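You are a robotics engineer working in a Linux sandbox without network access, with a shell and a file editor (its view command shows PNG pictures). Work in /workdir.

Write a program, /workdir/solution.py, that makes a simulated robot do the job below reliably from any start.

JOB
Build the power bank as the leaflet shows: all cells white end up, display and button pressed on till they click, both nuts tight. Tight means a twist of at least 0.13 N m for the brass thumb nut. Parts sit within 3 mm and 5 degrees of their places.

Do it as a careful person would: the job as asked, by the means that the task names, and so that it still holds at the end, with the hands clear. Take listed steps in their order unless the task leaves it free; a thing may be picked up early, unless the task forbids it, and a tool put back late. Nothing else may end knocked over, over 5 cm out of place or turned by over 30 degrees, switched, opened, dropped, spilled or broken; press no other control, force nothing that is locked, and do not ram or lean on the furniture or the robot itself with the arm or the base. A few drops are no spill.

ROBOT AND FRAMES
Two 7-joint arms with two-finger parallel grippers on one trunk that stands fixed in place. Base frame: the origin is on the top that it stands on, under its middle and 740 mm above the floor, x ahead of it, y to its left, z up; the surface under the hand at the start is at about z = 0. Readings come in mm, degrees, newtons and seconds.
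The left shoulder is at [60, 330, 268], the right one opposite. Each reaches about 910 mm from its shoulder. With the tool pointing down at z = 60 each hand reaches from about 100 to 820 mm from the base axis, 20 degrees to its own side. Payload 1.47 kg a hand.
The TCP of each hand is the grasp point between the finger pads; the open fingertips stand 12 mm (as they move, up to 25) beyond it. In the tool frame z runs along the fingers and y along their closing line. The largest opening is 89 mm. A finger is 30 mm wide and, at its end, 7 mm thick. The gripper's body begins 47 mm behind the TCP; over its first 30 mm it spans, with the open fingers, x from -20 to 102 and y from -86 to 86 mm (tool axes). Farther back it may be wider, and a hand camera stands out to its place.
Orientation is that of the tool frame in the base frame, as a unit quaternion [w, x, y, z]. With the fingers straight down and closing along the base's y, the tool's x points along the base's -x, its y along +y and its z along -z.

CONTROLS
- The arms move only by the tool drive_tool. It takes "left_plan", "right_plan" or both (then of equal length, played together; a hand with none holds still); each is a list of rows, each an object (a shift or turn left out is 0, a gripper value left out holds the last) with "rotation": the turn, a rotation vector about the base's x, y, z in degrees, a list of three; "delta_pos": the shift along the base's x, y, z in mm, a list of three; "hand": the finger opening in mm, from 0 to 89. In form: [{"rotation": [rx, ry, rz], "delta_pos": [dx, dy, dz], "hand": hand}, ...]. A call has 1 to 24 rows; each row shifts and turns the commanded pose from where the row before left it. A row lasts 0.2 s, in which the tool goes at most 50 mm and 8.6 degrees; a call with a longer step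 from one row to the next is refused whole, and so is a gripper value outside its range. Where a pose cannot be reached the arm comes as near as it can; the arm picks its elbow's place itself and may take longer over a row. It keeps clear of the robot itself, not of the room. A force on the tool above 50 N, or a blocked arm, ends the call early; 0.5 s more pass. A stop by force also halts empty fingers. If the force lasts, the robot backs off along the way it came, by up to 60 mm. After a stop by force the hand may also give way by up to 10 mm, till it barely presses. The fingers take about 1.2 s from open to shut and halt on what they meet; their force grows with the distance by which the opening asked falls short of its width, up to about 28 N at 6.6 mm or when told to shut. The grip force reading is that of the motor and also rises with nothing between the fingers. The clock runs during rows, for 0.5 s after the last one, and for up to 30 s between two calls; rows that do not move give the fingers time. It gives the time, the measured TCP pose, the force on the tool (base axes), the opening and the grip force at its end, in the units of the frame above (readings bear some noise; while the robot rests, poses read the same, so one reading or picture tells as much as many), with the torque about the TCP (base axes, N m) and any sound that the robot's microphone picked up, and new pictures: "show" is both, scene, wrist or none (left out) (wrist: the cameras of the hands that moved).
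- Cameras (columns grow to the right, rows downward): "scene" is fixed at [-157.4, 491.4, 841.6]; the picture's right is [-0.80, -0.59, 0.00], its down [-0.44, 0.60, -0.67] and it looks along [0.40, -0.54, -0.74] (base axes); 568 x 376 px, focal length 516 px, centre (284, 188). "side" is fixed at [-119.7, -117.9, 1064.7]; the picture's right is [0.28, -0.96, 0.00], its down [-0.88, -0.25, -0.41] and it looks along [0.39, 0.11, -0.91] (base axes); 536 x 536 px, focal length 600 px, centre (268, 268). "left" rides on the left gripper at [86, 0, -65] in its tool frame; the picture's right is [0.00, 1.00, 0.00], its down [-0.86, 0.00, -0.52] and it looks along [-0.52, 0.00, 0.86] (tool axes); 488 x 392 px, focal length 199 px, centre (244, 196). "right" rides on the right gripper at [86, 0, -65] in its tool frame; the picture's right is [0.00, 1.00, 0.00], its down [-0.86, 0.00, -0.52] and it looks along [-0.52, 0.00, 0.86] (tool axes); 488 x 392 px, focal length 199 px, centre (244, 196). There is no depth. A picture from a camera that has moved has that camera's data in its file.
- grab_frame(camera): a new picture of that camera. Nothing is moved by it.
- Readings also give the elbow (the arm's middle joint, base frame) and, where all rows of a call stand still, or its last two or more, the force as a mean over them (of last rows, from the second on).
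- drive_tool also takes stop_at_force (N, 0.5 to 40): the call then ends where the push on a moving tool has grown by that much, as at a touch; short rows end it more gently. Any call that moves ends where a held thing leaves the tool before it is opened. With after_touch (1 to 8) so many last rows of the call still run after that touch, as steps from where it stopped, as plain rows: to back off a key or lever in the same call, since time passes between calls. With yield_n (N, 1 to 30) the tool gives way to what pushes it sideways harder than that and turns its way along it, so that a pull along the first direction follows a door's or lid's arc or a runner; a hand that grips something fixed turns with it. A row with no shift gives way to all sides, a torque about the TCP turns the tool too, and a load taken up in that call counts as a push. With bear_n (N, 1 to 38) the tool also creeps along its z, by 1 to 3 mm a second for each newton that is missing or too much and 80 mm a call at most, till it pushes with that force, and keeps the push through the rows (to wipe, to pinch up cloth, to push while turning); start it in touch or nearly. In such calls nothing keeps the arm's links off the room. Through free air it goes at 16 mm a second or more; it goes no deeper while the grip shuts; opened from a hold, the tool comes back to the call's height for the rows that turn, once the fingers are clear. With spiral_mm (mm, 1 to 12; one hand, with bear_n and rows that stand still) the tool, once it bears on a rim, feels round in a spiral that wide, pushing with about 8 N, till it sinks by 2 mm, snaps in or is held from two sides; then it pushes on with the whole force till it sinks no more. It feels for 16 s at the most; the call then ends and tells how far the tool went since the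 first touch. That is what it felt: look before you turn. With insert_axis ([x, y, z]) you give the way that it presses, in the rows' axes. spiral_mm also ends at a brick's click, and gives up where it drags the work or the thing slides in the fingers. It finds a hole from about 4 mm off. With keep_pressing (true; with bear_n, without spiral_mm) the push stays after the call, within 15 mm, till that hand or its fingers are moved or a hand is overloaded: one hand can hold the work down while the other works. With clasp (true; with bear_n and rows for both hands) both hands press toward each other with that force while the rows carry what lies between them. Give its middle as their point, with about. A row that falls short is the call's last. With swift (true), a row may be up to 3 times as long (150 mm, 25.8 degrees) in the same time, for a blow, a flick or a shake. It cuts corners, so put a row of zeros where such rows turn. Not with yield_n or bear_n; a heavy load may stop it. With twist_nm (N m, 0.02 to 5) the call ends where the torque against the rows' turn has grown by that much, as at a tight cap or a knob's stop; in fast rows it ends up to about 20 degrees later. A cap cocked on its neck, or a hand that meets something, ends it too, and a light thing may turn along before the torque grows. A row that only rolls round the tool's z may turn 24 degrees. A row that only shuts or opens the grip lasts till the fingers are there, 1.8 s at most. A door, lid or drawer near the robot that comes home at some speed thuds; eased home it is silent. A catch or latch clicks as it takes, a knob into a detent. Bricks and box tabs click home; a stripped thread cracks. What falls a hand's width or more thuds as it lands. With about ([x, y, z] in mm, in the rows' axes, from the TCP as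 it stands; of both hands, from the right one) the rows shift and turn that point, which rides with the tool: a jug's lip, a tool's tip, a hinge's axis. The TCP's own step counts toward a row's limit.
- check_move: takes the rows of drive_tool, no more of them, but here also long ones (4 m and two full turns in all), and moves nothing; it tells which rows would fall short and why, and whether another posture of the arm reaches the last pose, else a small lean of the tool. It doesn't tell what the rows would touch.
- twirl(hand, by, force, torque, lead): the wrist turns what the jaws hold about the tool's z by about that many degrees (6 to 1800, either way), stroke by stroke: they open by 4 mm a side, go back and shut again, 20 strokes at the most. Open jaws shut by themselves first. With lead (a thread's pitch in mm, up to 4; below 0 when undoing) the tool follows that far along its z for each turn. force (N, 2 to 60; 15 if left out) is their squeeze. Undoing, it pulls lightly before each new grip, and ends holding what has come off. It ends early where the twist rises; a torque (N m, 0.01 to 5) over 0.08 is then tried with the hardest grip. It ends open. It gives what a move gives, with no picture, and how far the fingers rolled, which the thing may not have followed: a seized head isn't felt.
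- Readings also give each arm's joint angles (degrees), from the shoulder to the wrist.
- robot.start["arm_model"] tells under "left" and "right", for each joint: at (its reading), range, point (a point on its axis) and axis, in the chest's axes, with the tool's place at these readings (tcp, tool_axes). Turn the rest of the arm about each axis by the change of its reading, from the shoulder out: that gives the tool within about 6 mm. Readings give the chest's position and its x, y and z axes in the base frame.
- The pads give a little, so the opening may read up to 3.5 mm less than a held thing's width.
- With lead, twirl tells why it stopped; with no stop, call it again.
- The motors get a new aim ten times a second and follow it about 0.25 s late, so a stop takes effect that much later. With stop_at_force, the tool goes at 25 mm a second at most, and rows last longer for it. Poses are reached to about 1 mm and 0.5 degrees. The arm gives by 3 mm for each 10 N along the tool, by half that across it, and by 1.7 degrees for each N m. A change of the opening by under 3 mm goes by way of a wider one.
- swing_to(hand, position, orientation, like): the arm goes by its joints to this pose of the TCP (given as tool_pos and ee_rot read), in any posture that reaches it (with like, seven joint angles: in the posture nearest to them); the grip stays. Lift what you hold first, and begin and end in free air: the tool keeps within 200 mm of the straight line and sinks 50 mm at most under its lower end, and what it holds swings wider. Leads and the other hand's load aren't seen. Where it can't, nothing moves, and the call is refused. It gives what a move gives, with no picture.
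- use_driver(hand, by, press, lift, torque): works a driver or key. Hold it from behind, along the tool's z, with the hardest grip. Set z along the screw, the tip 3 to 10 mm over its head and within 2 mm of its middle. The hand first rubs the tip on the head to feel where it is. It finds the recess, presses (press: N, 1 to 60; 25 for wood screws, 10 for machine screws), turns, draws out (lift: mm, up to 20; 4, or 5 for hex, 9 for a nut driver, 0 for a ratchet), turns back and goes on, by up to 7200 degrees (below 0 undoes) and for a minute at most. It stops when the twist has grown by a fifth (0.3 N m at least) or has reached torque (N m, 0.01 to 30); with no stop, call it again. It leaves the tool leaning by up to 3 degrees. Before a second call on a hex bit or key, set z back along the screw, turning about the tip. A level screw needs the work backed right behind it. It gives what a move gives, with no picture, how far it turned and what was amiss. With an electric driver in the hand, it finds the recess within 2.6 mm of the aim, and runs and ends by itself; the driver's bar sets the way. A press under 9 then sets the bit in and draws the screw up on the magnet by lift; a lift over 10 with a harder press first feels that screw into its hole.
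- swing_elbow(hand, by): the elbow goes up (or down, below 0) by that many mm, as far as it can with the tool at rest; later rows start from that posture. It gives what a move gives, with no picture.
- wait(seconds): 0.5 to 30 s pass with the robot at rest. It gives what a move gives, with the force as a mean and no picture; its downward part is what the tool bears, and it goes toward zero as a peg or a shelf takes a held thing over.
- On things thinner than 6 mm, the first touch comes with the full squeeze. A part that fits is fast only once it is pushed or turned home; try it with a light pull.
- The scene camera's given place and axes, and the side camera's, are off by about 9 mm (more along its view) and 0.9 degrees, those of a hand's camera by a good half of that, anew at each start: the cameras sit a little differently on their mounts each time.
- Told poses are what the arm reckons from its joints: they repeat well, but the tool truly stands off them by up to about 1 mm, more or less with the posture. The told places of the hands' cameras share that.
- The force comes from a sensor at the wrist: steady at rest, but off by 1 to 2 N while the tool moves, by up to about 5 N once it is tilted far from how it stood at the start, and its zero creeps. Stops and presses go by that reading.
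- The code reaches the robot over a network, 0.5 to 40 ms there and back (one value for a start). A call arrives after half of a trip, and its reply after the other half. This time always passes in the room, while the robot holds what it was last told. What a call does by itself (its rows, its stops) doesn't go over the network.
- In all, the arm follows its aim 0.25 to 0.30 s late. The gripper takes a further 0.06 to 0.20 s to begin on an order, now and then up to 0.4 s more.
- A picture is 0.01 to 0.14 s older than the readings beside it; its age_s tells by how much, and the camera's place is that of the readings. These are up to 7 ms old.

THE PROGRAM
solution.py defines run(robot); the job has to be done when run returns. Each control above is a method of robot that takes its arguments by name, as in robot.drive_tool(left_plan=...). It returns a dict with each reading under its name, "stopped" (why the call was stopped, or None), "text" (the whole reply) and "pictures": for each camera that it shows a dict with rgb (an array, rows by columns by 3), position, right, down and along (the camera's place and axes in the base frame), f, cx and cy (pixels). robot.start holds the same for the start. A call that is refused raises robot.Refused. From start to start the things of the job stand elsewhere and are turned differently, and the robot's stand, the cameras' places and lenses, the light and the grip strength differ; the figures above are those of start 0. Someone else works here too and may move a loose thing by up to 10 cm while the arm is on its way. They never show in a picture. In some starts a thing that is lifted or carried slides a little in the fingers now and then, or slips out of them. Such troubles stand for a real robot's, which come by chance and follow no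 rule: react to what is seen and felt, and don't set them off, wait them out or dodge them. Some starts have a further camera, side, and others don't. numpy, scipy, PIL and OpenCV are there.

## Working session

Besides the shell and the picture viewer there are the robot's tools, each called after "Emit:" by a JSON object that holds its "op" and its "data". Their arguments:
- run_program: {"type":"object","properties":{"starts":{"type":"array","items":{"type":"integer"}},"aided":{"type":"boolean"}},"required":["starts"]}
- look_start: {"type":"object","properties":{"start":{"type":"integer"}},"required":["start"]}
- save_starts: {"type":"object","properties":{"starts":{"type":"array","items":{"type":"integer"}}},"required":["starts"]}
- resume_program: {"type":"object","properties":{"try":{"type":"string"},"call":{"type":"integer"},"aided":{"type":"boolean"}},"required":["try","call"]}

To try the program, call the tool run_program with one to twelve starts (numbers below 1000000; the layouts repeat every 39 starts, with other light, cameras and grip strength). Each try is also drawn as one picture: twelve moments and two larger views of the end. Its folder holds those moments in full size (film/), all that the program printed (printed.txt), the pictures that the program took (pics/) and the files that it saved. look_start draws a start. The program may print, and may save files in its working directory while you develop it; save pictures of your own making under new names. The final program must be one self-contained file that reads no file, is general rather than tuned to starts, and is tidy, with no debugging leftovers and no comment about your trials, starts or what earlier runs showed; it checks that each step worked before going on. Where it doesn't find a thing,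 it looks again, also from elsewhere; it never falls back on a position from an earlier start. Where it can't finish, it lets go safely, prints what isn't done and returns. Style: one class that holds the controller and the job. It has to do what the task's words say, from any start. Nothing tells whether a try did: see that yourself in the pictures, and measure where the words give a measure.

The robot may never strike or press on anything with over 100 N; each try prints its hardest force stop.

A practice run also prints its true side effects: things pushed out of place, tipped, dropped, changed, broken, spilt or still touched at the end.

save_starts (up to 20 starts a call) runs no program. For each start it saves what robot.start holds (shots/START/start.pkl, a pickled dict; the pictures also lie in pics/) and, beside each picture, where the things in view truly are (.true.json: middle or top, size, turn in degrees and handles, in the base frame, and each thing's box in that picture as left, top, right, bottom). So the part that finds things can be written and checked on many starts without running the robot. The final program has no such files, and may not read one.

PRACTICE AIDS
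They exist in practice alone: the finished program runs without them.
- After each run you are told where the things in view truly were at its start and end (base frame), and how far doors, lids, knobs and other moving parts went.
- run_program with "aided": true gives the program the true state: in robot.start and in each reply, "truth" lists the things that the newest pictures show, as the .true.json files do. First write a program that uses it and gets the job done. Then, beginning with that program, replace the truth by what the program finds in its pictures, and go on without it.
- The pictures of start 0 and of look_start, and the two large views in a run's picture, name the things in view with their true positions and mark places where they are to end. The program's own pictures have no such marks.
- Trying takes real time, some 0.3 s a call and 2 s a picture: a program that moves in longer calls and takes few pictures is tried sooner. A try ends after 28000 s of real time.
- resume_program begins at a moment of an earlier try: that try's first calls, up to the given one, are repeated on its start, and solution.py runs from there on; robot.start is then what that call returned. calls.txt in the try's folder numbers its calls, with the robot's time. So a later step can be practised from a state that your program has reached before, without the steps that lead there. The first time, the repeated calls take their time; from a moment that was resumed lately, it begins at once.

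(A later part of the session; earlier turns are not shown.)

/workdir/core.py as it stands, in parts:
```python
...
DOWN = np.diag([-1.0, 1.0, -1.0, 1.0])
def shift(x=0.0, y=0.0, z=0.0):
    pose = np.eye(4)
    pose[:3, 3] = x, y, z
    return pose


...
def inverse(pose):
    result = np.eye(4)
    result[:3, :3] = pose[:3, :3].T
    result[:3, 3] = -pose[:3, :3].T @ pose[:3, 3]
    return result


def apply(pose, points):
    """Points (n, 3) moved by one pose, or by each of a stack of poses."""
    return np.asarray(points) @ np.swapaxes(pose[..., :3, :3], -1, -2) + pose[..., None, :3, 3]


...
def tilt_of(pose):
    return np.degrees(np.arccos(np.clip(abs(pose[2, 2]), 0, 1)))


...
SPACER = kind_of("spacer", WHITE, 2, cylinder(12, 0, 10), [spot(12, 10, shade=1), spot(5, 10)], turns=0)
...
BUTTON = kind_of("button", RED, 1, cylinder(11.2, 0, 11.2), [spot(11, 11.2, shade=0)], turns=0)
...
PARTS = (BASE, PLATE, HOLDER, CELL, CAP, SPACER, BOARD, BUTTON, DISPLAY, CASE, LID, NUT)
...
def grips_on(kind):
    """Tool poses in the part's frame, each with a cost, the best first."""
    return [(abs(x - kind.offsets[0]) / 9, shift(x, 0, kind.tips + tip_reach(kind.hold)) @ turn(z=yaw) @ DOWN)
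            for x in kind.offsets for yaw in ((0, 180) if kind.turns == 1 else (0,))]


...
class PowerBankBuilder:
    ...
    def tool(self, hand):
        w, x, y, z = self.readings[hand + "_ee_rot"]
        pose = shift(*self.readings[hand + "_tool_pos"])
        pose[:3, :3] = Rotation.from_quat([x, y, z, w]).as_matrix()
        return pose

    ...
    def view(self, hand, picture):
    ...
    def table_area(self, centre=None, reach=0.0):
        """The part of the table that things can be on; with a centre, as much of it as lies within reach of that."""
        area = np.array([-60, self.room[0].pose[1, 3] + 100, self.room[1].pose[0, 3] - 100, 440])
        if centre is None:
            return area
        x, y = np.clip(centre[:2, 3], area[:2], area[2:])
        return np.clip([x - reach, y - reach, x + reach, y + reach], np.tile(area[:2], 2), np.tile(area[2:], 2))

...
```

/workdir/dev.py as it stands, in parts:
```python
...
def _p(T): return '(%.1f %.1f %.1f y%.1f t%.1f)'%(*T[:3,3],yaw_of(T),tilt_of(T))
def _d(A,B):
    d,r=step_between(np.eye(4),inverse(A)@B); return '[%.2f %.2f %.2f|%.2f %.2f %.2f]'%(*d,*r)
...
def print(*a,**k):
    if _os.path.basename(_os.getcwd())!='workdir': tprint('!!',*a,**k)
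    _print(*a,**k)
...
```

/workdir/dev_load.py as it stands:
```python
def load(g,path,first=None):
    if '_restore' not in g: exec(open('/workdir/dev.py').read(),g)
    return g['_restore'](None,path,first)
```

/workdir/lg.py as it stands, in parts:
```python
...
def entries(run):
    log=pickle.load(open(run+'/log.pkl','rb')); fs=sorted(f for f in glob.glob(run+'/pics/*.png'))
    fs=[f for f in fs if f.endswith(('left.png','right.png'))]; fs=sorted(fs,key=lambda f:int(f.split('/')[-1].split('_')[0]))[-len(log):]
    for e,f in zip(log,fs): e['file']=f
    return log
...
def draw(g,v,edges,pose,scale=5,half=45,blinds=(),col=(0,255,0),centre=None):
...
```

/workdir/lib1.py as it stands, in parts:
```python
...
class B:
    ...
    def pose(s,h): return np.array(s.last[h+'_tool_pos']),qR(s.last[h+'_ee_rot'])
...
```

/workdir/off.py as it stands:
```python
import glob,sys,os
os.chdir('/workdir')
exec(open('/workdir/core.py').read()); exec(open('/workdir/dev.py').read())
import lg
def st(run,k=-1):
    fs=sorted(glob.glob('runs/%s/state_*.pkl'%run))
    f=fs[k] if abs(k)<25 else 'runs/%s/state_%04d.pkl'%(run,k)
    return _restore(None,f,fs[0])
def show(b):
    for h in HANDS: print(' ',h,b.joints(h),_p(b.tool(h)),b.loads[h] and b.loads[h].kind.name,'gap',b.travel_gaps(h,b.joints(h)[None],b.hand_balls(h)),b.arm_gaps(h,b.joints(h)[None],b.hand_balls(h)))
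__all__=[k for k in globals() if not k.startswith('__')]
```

```bash
cd /workdir && cat > t8.py <<'E'
from off import *
for e in lg.entries('runs/034_start8'):
    if e['tag']=='holder':
        R=e['readings']; print(e['n'],e['cam'],R[e['cam']+'_tool_pos'],R['left_joint angles'],R['right_joint angles'])
for s in (0,1,2,3,4,7,8,9,10,11,12):
    b=st('034_start%d'%s,0); print(s,b.table_area()[[1,2]],end='; ')
for r,k in (('034_start11',BUTTON),('034_start12',SPACER),('034_start3',BUTTON)):
    b=st(r); print(r,[(t.kind.name,_p(t.pose)) for t in b.things]); show(b)
E
python3 t8.py; grep -v found runs/034_start8/trace.txt | grep -v extra | sed -n '/^--- cell holder/,/^--- cell [0-9]/p' | grep -E "plan|!!|grip"; grep -v found runs/034_start3/trace.txt | grep -v extra | sed -n '/^--- button/,$p' | cut -c1-140 | grep -v "  assembly" | head -42
```

```text
94 right [207.2, -367.7, 151.1] [68.4, 1.1, -42.6, 18.5, 5.1, 40.6, 57.8] [111.4, 37.7, -145.6, 158.2, -155.6, -56.7, 47.3]
98 right [206.8, -368.4, 59.9] [68.4, 1.1, -42.6, 18.5, 5.1, 40.6, 57.8] [106.0, 20.8, -134.0, 164.5, -152.5, -33.3, 47.8]
108 right [209.5, -354.5, 150.9] [70.0, 0.4, -41.6, 19.4, 2.0, 40.2, 57.2] [107.4, 42.4, -141.0, 159.2, -150.6, -59.7, 43.8]
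112 right [209.7, -354.4, 60.0] [69.9, 0.5, -41.7, 19.4, 2.2, 40.2, 57.2] [100.9, 26.7, -127.6, 166.1, -143.5, -36.7, 40.9]
122 right [204.3, -382.5, 151.1] [68.8, 1.0, -42.4, 18.6, 4.1, 40.4, 56.4] [98.0, 41.3, -141.4, 158.7, -151.3, -59.1, 34.7]
126 right [204.1, -382.5, 60.2] [66.6, 1.8, -43.3, 17.5, 7.7, 40.9, 55.7] [91.2, 25.4, -127.8, 165.5, -144.9, -36.0, 32.2]
136 right [201.4, -394.6, 151.3] [68.7, 1.0, -42.3, 18.7, 4.2, 40.6, 55.1] [91.1, 42.1, -139.9, 158.5, -150.0, -59.8, 28.3]
140 right [201.2, -394.6, 59.8] [69.3, 0.7, -41.9, 19.0, 3.0, 40.4, 55.3] [84.2, 26.3, -126.0, 165.4, -143.1, -36.6, 25.5]
155 right [255.3, 50.8, 159.9] [67.8, 1.2, -42.3, 18.4, 5.6, 40.6, 54.1] [64.7, -2.8, -1.9, 132.0, 0.2, 51.0, 51.9]
159 right [307.8, 16.9, 152.9] [67.0, 1.5, -42.7, 18.0, 7.0, 40.8, 53.8] [60.1, -2.4, -5.7, 132.9, -0.2, 49.8, 43.6]
175 right [307.9, 17.2, 153.2] [65.9, 1.7, -42.5, 17.7, 8.1, 40.9, 53.6] [57.3, -2.4, -2.9, 132.8, 0.3, 49.8, 43.2]
187 right [308.1, 17.5, 152.1] [65.7, 1.8, -42.5, 17.6, 8.4, 41.0, 53.6] [55.4, -2.3, -0.9, 132.9, -0.1, 49.4, 43.5]
202 right [307.8, 17.1, 153.0] [65.7, 1.8, -42.5, 17.6, 8.4, 41.0, 53.6] [53.0, -2.5, 1.3, 133.0, 0.7, 49.6, 42.8]
213 right [308.8, 17.4, 152.1] [65.6, 1.8, -42.5, 17.6, 8.4, 41.0, 53.6] [51.0, -1.9, 3.1, 132.3, 1.0, 50.2, 42.4]
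227 right [307.7, 18.1, 150.8] [65.6, 1.8, -42.5, 17.6, 8.4, 41.0, 53.6] [49.3, -1.6, 4.7, 132.1, 1.6, 50.4, 42.1]
0 [-492.  692.]; 1 [-492.  694.]; 2 [-840.  740.]; 3 [-542.  742.]; 4 [-492.  742.]; 7 [-742.  740.]; 8 [-542.  742.]; 9 [-544.  742.]; 10 [-494.  692.]; 11 [-546.  744.]; 12 [-494.  742.]; 034_start11 [('button', '(146.9 -329.0 -0.1 y-0.7 t0.0)'), ('thumb nut', '(357.9 -176.5 0.0 y-2.4 t0.0)'), ('thumb nut', '(237.7 -328.2 0.0 y-2.4 t0.0)'), ('tray', '(394.6 364.0 0.2 y90.1 t0.0)'), ('case', '(369.0 -11.2 0.8 y125.3 t0.0)'), ('rack', '(278.6 142.3 0.6 y90.2 t0.0)'), ('lid', '(467.6 126.1 6.8 y-88.4 t11.3)'), ('display', '(421.1 -152.1 0.8 y132.2 t0.0)')]
  left [ 63.9 -20.4  -0.2 150.8   0.1  49.5  80.2] (208.0 30.2 150.9 y16.6 t0.3) None gap [11.48] [28.]
  right [ 74.8   0.1 -44.8  19.9  -0.3  40.   48.5] (296.1 -193.6 1098.5 y-84.3 t60.0) None gap [28.] [28.]
034_start12 [('lid', '(480.5 191.8 8.7 y-87.9 t0.4)'), ('case', '(431.7 9.6 -0.2 y137.7 t0.0)'), ('control board', '(379.3 273.3 4.6 y-61.1 t5.3)'), ('thumb nut', '(276.1 -31.2 0.3 y1.4 t0.0)'), ('button', '(490.5 -106.2 0.1 y0.7 t0.0)'), ('thumb nut', '(474.2 -245.9 0.1 y-1.0 t0.0)'), ('spacer', '(559.0 -235.6 0.1 y-0.1 t0.0)'), ('rack', '(278.9 191.7 0.0 y89.9 t0.0)'), ('tray', '(395.7 399.8 0.5 y90.1 t0.0)'), ('display', '(485.1 -181.3 0.2 y152.4 t0.0)')]
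  left [ 62.6 -16.9   3.3 147.8   1.1  49.  -55. ] (203.8 9.8 151.1 y-120.0 t0.3) None gap [10.91] [28.]
  right [ 17.9  -1.4  10.5  22.3   2.3  39.2 -13.3] (296.0 -194.3 1098.3 y-174.2 t60.1) None gap [28.] [28.]
034_start3 [('lid', '(474.0 141.2 7.7 y-91.1 t0.2)'), ('case', '(433.3 -62.1 0.1 y147.5 t0.0)'), ('tray', '(396.4 364.8 0.4 y90.0 t0.0)'), ('thumb nut', '(421.8 -277.2 0.2 y0.9 t0.0)'), ('rack', '(277.5 142.6 -0.0 y90.0 t0.0)'), ('thumb nut', '(392.3 -143.1 0.0 y0.0 t0.0)'), ('display', '(492.0 -209.6 0.4 y106.4 t0.0)')]
  left [ 73.5  -0.1 -43.2  20.2  -0.3  39.8  94.7] (296.1 193.8 1098.7 y57.5 t59.8) None gap [28.] [28.]
  right [ 55.6 -13.7   4.9 145.9   8.2  50.9  54.3] (217.6 -16.4 142.3 y0.7 t6.0) button gap [-2.8] [28.]
  plan right 15.48 54
!! cell holder: something is in the way of the fingers
  plan right 13.76 54
!! cell holder: something is in the way of the fingers
  plan right 12.99 54
!! cell holder: something is in the way of the fingers
  plan right 13.84 54
  grip 0.3 45.3 [-0.2  0.   0.3]
--- button 593 851.6 cpu 89
  plan right 4.38 20.2
  refit button (262.4 -80.5 -0.2 y-0.1 t0.0) [0.34 -0.11 0.01|0.00 0.00 -0.00] 0.78/34
  refit button (262.4 -80.5 -0.2 y-0.1 t0.0) [0.00 -0.00 0.01|0.00 0.00 -0.00] 0.00/34
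  search button [ 102.43 -240.48  422.43   79.52]
!! button: the button is not where it was
  plan right 3.32 20.2
  refit button (262.9 -80.5 -0.1 y-0.0 t0.0) [0.63 -0.17 0.00|0.00 0.00 -0.00] 0.76/34
  refit button (262.9 -80.5 -0.1 y-0.0 t0.0) [0.00 -0.00 0.00|0.00 0.00 -0.00] 0.00/34
  search button [ 102.91 -240.48  422.91   79.52]
!! button: the button is not where it was
  plan right 3.6 20.2
  refit button (262.4 -80.5 -0.2 y-0.0 t0.0) [0.11 -0.27 -0.01|0.00 0.00 -0.00] 0.73/34
  refit button (262.4 -80.5 -0.2 y-0.0 t0.0) [0.00 0.01 -0.01|0.00 0.00 -0.00] 0.00/34
  search button [ 102.43 -240.47  422.43   79.53]
!! button: the button is not where it was
  plan right 4.21 20.2
  refit button (262.8 -80.5 -0.0 y0.0 t0.0) [0.50 0.00 -0.01|0.00 0.00 -0.00] 0.61/34
  refit button (262.9 -80.2 0.1 y0.0 t0.0) [0.15 0.23 0.14|0.00 0.00 -0.00] 0.53/87
  grip -0.25 12.0 [-0.5  1.   0. ]
  load [-0.35 -0.03 0.23|0.00 5.85 0.00] now [0.10 -0.03 -28.74|0.17 5.82 -0.11] 0.60/50
  SLID 0.48 0.6
  load [0.05 -0.00 0.04|-0.01 0.09 -0.00] now [0.16 -0.03 -28.71|0.16 5.91 -0.11] 0.60/50
(-0.3 0.6)(-0.0 0.5)(-0.2 -0.3)(-0.1 -0.3)  lower 84.3 89.44 [-0.2  0.7  0.8]
  lower 84.3 89.34 [0.  0.3 1.5]
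  lower 84.3 89.24 [-0.5  0.5  1.5]
  load [0.04 0.01 0.02|0.00 -0.03 0.00] now [0.21 -0.02 -28.69|0.16 5.88 -0.11] 0.60/50
(0.0 0.5)(-0.1 0.3)(-0.3 -0.1)  lower 84.3 90.01 [-0.6  0.8  1. ]
  lower 84.3 89.11 [-0.2  0.7  1.3]
  lower 84.3 89.01 [-0.4  0.1  1.9]
  load [-0.04 -0.02 -0.02|0.00 0.04 0.00] now [0.16 -0.04 -28.71|0.17 5.93 -0.11] 0.59/50
(-0.5 0.1)(-0.1 0.1)  lower 84.3 89.47 [-0.1  1.   1. ]
  lower 84.3 89.37 [-0.1  1.   1.4]
  lower 84.3 89.27 [0.  0.3 2.1]
  load [0.04 -0.00 0.03|-0.01 -0.04 -0.00] now [0.20 -0.04 -28.68|0.16 5.89 -0.11] 0.61/50
(0.1 0.3)(0.2 0.4)(-0.3 0.1)(-0.0 -0.0)  lower 84.3 89.25 [-0.3  1.1  0.1]
  lower 84.3 88.96 [-0.6  0.7  1.2]
  lower 84.3 88.85 [-0.8  0.3  1.6]
  load [0.01 -0.00 -0.00|0.01 0.01 0.00] now [0.21 -0.05 -28.69|0.17 5.90 -0.11] 0.61/50
(0.0 0.3)(-0.3 0.1)(-0.4 0.1)(-0.4 0.1)(0.1 0.6)(-0.4 0.2)(-0.2 0.2)  lower 84.3 89.45 [-0.1  1.   0.8]
  lower 84.3 89.45 [-0.1  1.   1.3]
  lower 84.3 89.45 [0.3 1.2 1.4]
```

```bash
cd /workdir && cat > slides.py <<'E'
from off import *
K={k.name:k for k in PARTS}
AL={'lid':'top plate','button':'button','display':'display','thumb nut':'nut'}
def rel(e):
    name,ih=e['load']; r=e['readings']; h=e['cam']
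    w,x,y,z=r[h+'_ee_rot']; T=shift(*r[h+'_tool_pos']); T[:3,:3]=Rotation.from_quat([x,y,z,w]).as_matrix()
    c=[t for t in e['truth'] or [] if AL.get(name,name) in t['name'] and (name!='cell' or t['name'].endswith('cell'))]
    if not c: return
    k=K[name]; top=max((s.pose[2,3]+s.half[2]) for s in k.solids)
    est=apply(T@ih,[(0,0,top/2)])[0]; t=min(c,key=lambda t:np.linalg.norm(t['centre']-est))
    return T[:3,:3].T@(t['centre']-est),t['tilt'],tilt_of(T@ih),tilt_of(T)
if __name__=='__main__':
  np.set_printoptions(precision=1)
  for run in sys.argv[1:]:
    log=pickle.load(open(run+'/log.pkl','rb')) if (pickle:=__import__('pickle')) else 0; last=None; out=[]; n=0
    for e in log:
        if not e['load']: last=None; continue
        x=rel(e); k=0 if last is None else last+1; last=k
        if x is None or k>1: continue
        n+=k==0
        if np.abs(x[0]).max()>1.9 or abs(x[1]-x[2])>2.5: out.append('%s#%d@%d %s t%d/%.0f'%(e['load'][0].split()[-1],k,e['n'],*x[:3]))
    print(run[5:],n,'; '.join(out))
E
python3 slides.py runs/034_start*; grep -B1 SLID runs/034_start*/trace.txt | grep load | cut -c6-140; python3 -c "
import pickle
print({t['name']:t['size'] for e in pickle.load(open('runs/034_start3/log.pkl','rb')) for t in e['truth'] or []})"
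```

```text
034_start0 9 
034_start1 12 spacer#1@467 [ 2.1 -0.1 -0.3] t2/0
034_start10 15 
034_start11 15 cell#1@501 [-2.   0.4  2. ] t1/0; cell#1@590 [-3.4 -0.2  2.2] t2/0; spacer#1@796 [ 0.9  0.1 -1.4] t4/0
034_start12 13 
034_start14 0 
034_start2 16 cell#0@359 [-0.2 -0.3 -2.1] t0/0; spacer#1@521 [ 1.5  0.4 -1.7] t3/0
034_start3 14 
034_start4 1 
034_start7 2 
034_start8 15 
034_start9 9 
034_start10/trace.txt-  load [-1.56 -0.01 1.55|0.01 2.58 0.00] now [-1.75 -0.00 -28.22|-0.31 2.63 0.08] 0.56/50
034_start11/trace.txt-  load [-1.44 -0.01 2.69|-0.02 -0.53 -0.00] now [-1.27 -0.01 -74.47|-0.11 -0.66 -0.10] 0.63/80
034_start11/trace.txt-  load [-4.43 0.07 2.56|-0.18 2.21 -0.00] now [-4.51 0.06 -74.67|0.05 2.24 0.06] 0.59/82
034_start11/trace.txt-  load [-6.22 -0.29 1.94|0.03 3.27 0.00] now [-10.68 -0.13 -72.55|0.05 5.60 0.07] 0.50/81
034_start11/trace.txt-  load [-7.17 -0.38 -0.48|0.02 7.19 -0.00] now [-17.41 -0.20 -72.19|0.07 13.34 0.07] 0.41/82
034_start11/trace.txt-  load [-6.33 -0.15 0.35|0.11 6.28 -0.00] now [-23.49 -0.35 -70.39|0.18 19.62 0.06] 0.45/87
034_start11/trace.txt-  load [4.55 0.33 0.01|-0.20 -1.35 0.00] now [-19.21 -0.01 -71.90|-0.02 18.27 0.09] 0.49/81
034_start11/trace.txt-  load [2.75 -0.06 -3.13|0.20 2.42 -0.00] now [-17.65 -0.20 -75.69|0.22 20.60 0.05] 0.48/88
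034_start11/trace.txt-  load [1.53 -0.24 -1.66|0.33 3.87 -0.01] now [-16.61 -0.58 -77.85|0.72 24.35 -0.03] 0.44/85
034_start11/trace.txt-  load [1.61 0.07 -0.77|-0.06 -3.78 -0.00] now [1.51 0.08 -28.65|-0.17 -3.74 0.13] 0.55/46
034_start2/trace.txt-  load [2.07 0.03 -1.03|-0.06 -2.62 0.00] now [1.88 0.03 -29.21|-0.06 -2.28 -0.08] 0.63/50
034_start2/trace.txt-  load [1.93 0.03 -1.75|0.01 -2.06 -0.00] now [1.67 0.03 -29.47|0.01 -2.06 0.08] 0.56/47
034_start2/trace.txt-  load [-0.65 -0.04 2.46|-0.04 -2.88 -0.00] now [-1.23 -0.06 -27.64|0.19 -2.91 0.07] 0.76/49
034_start2/trace.txt-  load [1.68 -0.01 -0.60|-0.03 -3.57 0.04] now [-3.29 -0.01 -27.06|0.08 -3.58 -0.00] 0.59/79
034_start3/trace.txt-  load [-1.83 0.08 4.02|-0.46 -3.03 -0.00] now [-2.02 -0.27 -73.43|-0.71 -3.01 -0.01] 0.61/85
034_start3/trace.txt-  load [-0.35 -0.03 0.23|0.00 5.85 0.00] now [0.10 -0.03 -28.74|0.17 5.82 -0.11] 0.60/50
034_start8/trace.txt-  load [-1.20 -0.16 2.98|0.22 -1.44 -0.00] now [-1.65 0.13 -73.33|0.43 -2.84 -0.03] 0.58/84
034_start8/trace.txt-  load [-1.19 0.04 2.73|-0.05 -1.54 0.00] now [-1.09 0.05 -74.14|-0.01 -2.91 -0.06] 0.56/80
034_start8/trace.txt-  load [-1.48 0.00 1.04|0.03 4.60 -0.00] now [-1.33 -0.11 -28.36|0.13 4.79 0.13] 0.56/52
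{'power bank base': [114.0, 52.0, 108.0], 'green contact plate': [107.0, 45.0, 5.0], 'black cell holder': [107.0, 45.0, 24.0], 'purple cell': [18.0, 18.0, 65.0], 'orange cell cap': [107.0, 45.0, 14.0], 'white spacer': [12.0, 12.0, 10.0], 'blue control board': [106.0, 43.0, 14.0], 'silver case': [114.0, 52.0, 80.0]}
```

```bash
cd /workdir && cat > t8.py <<'E'
from off import *
from slides import rel
ims=[]
def add(run,tag,ks,scale=8,half=25):
    es=[e for e in lg.entries('runs/'+run) if e['load'] and e['load'][0]==tag]
    for k in ks:
        e=es[k]; v=lg.view(globals(),e); L=v.load
        nom=inverse(grips_on(L.kind)[0][1]); 
        im=lg.draw(globals(),v,L.kind.edges,v.tool@(nom if k==0 else L.in_hand),scale,half,v.fingers); cv2.putText(im,'%s %d'%(run,e['n']),(4,16),0,0.55,(255,255,0),2); ims.append(im)
add('034_start3','button',(0,1)); add('034_start2','button',(0,1)); add('034_start8','button',(0,)); add('034_start10','button',(0,)); add('034_start2','spacer',(0,1))
cv2.imwrite('v/a.png',np.vstack([np.hstack(ims[:4]),np.hstack(ims[4:])])[...,::-1])
for e in lg.entries('runs/034_start11'):
    if e['load'] and 490<e['n']<690: print(e['n'],_d(DOWN,e['load'][1]),rel(e))
E
python3 t8.py | cut -c1-150 | sed 's/np.float64//g'; grep -v found runs/034_start11/trace.txt | grep -v extra | grep -B12 -A10 "power bank is not" | cut -c1-140
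```

```text
497 [0.18 0.00 -77.16|-0.09 -0.13 -0.10] (array([-0.78,  0.01, -0.16]), 0, (0.06998528793965034), (0.11458206819932673))
501 [-1.27 -0.01 -74.47|-0.11 -0.66 -0.10] (array([-1.98,  0.45,  2.03]), 1, (0.08937989157678117), (0.6969671489798206))
586 [-0.08 0.00 -77.23|0.23 0.03 0.06] (array([-0.54,  0.5 , -0.33]), 0, (0.15336062888130297), (0.3242211547320927))
590 [-4.51 0.06 -74.67|0.05 2.24 0.06] (array([-3.38, -0.19,  2.24]), 2, (0.15809340955658804), (2.0903807649754507))
602 [-4.54 0.17 -74.74|0.01 2.32 0.07] (array([-3.9 ,  0.09,  2.4 ]), 3, (0.09766760302748417), (2.224168030880005))
612 [-10.68 -0.13 -72.55|0.05 5.60 0.07] (array([-5.17,  0.76,  3.88]), 1, (0.21169979990035265), (5.693521721440674))
619 [-10.18 0.09 -72.48|0.11 6.32 0.06] (array([-5.36,  0.27,  3.85]), 2, (0.06628562251695369), (6.319518887117569))
628 [-10.23 0.19 -72.48|0.06 6.15 0.07] (array([-4.56, -0.09,  3.35]), 0, (0.1615233170690282), (6.296632753804836))
636 [-17.41 -0.20 -72.19|0.07 13.34 0.07] (array([-5.4 ,  0.55,  2.97]), 0, (0.028483918435918652), (13.362837938922555))
651 [-23.49 -0.35 -70.39|0.18 19.62 0.06] (array([-5.78, -0.18,  2.82]), 1, (0.06681653108995281), (19.665762177560524))
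655 [-19.21 -0.01 -71.90|-0.02 18.27 0.09] (array([-1.47, -0.08,  1.44]), 2, (0.16715698441952268), (18.31243658402561))
664 [-19.29 -0.15 -71.86|0.02 18.18 0.08] (array([-2.38, -0.67,  1.76]), 1, (0.19858792965563357), (18.327484836630067))
672 [-17.65 -0.20 -75.69|0.22 20.60 0.05] (array([ 0.2 , -0.04, -2.31]), 1, (0.19027315721235621), (20.454616517903204))
681 [-17.46 -0.35 -75.76|0.39 20.48 0.02] (array([ 1.09, -0.01, -2.29]), 2, (0.23444962505827666), (20.523056328454004))
  assembly base (182.6 12.6 -0.2 y9.1 t0.0) [-0.00 -0.45 -0.16|-0.00 -0.00 1.08] 0.44/2348
  assembly base (182.7 12.6 -0.2 y9.0 t0.0) [0.04 0.01 -0.08|-0.00 -0.00 -0.03] 0.44/2405
  assembly base (356.4 -17.2 -0.0 y-57.0 t0.0) [4.43 -8.08 -0.00|0.00 -0.00 -1.00] 0.15/1936
  assembly base (356.2 -17.9 0.0 y-57.0 t0.0) [0.49 -0.47 0.05|0.00 -0.00 0.03] 0.14/1545
  assembly base (230.7 20.3 0.1 y9.2 t0.0) [-3.92 -0.18 0.06|-0.00 -0.00 1.21] 0.17/2477
  assembly base (232.0 20.5 0.1 y9.1 t0.0) [1.34 0.03 -0.00|-0.00 -0.00 -0.13] 0.16/2282
  assembly base (131.6 4.4 -0.1 y9.0 t0.0) [0.88 -0.70 -0.09|-0.00 0.00 0.99] 0.15/2312
  assembly base (131.7 4.4 -0.2 y9.1 t0.0) [0.12 -0.08 -0.09|0.00 0.00 0.14] 0.15/2422
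  assembly base (303.0 23.6 -0.1 y0.3 t0.0) [-1.59 0.60 -0.11|-0.00 0.00 0.25] 0.08/2051
  assembly base (302.8 23.6 -0.2 y0.2 t0.0) [-0.19 0.02 -0.11|-0.00 -0.00 -0.02] 0.09/2131
  assembly base (24.4 4.9 0.0 y85.9 t0.0) [-2.28 4.13 0.02|0.00 0.00 -2.11] 0.13/519
  assembly base (24.7 4.0 0.0 y86.0 t0.0) [-0.80 -0.41 0.02|0.00 0.00 0.08] 0.13/1056
!! cell: the power bank is not where it was
  load [0.11 0.07 -0.00|0.26 -0.13 -0.00] now [-0.25 -0.11 -77.33|0.05 -0.02 0.17] 0.46/84
  assembly base (183.3 12.6 0.3 y8.8 t0.0) [0.63 -0.09 0.32|0.00 -0.00 -0.20] 0.43/621
  load [-0.23 0.16 0.05|-0.13 -0.10 0.00] now [-0.48 0.04 -77.28|-0.07 -0.12 0.17] 0.40/84
  assembly base (183.3 12.7 1.2 y9.0 t0.0) [-0.02 0.14 0.90|0.00 -0.00 0.15] 0.44/1112
  assembly base (183.3 12.7 1.4 y9.0 t0.0) [0.04 -0.08 0.22|0.00 -0.00 -0.01] 0.36/411
  lower 27.5 26.99 [-0.6 -0.1 -0.5]
  lower 22.0 21.99 [-0.9 -0.1 -0.5]
  assembly base (183.6 12.6 1.4 y8.7 t0.0) [0.32 -0.15 0.17|0.00 -0.00 -0.29] 0.43/627
  seated cell (171.9 21.5 9.1 y173.7 t0.1) [-0.25 -0.16 -0.30|0.01 -0.08 -0.00] 0.49/55
== checkpoint cell call 441 t 713.6
```

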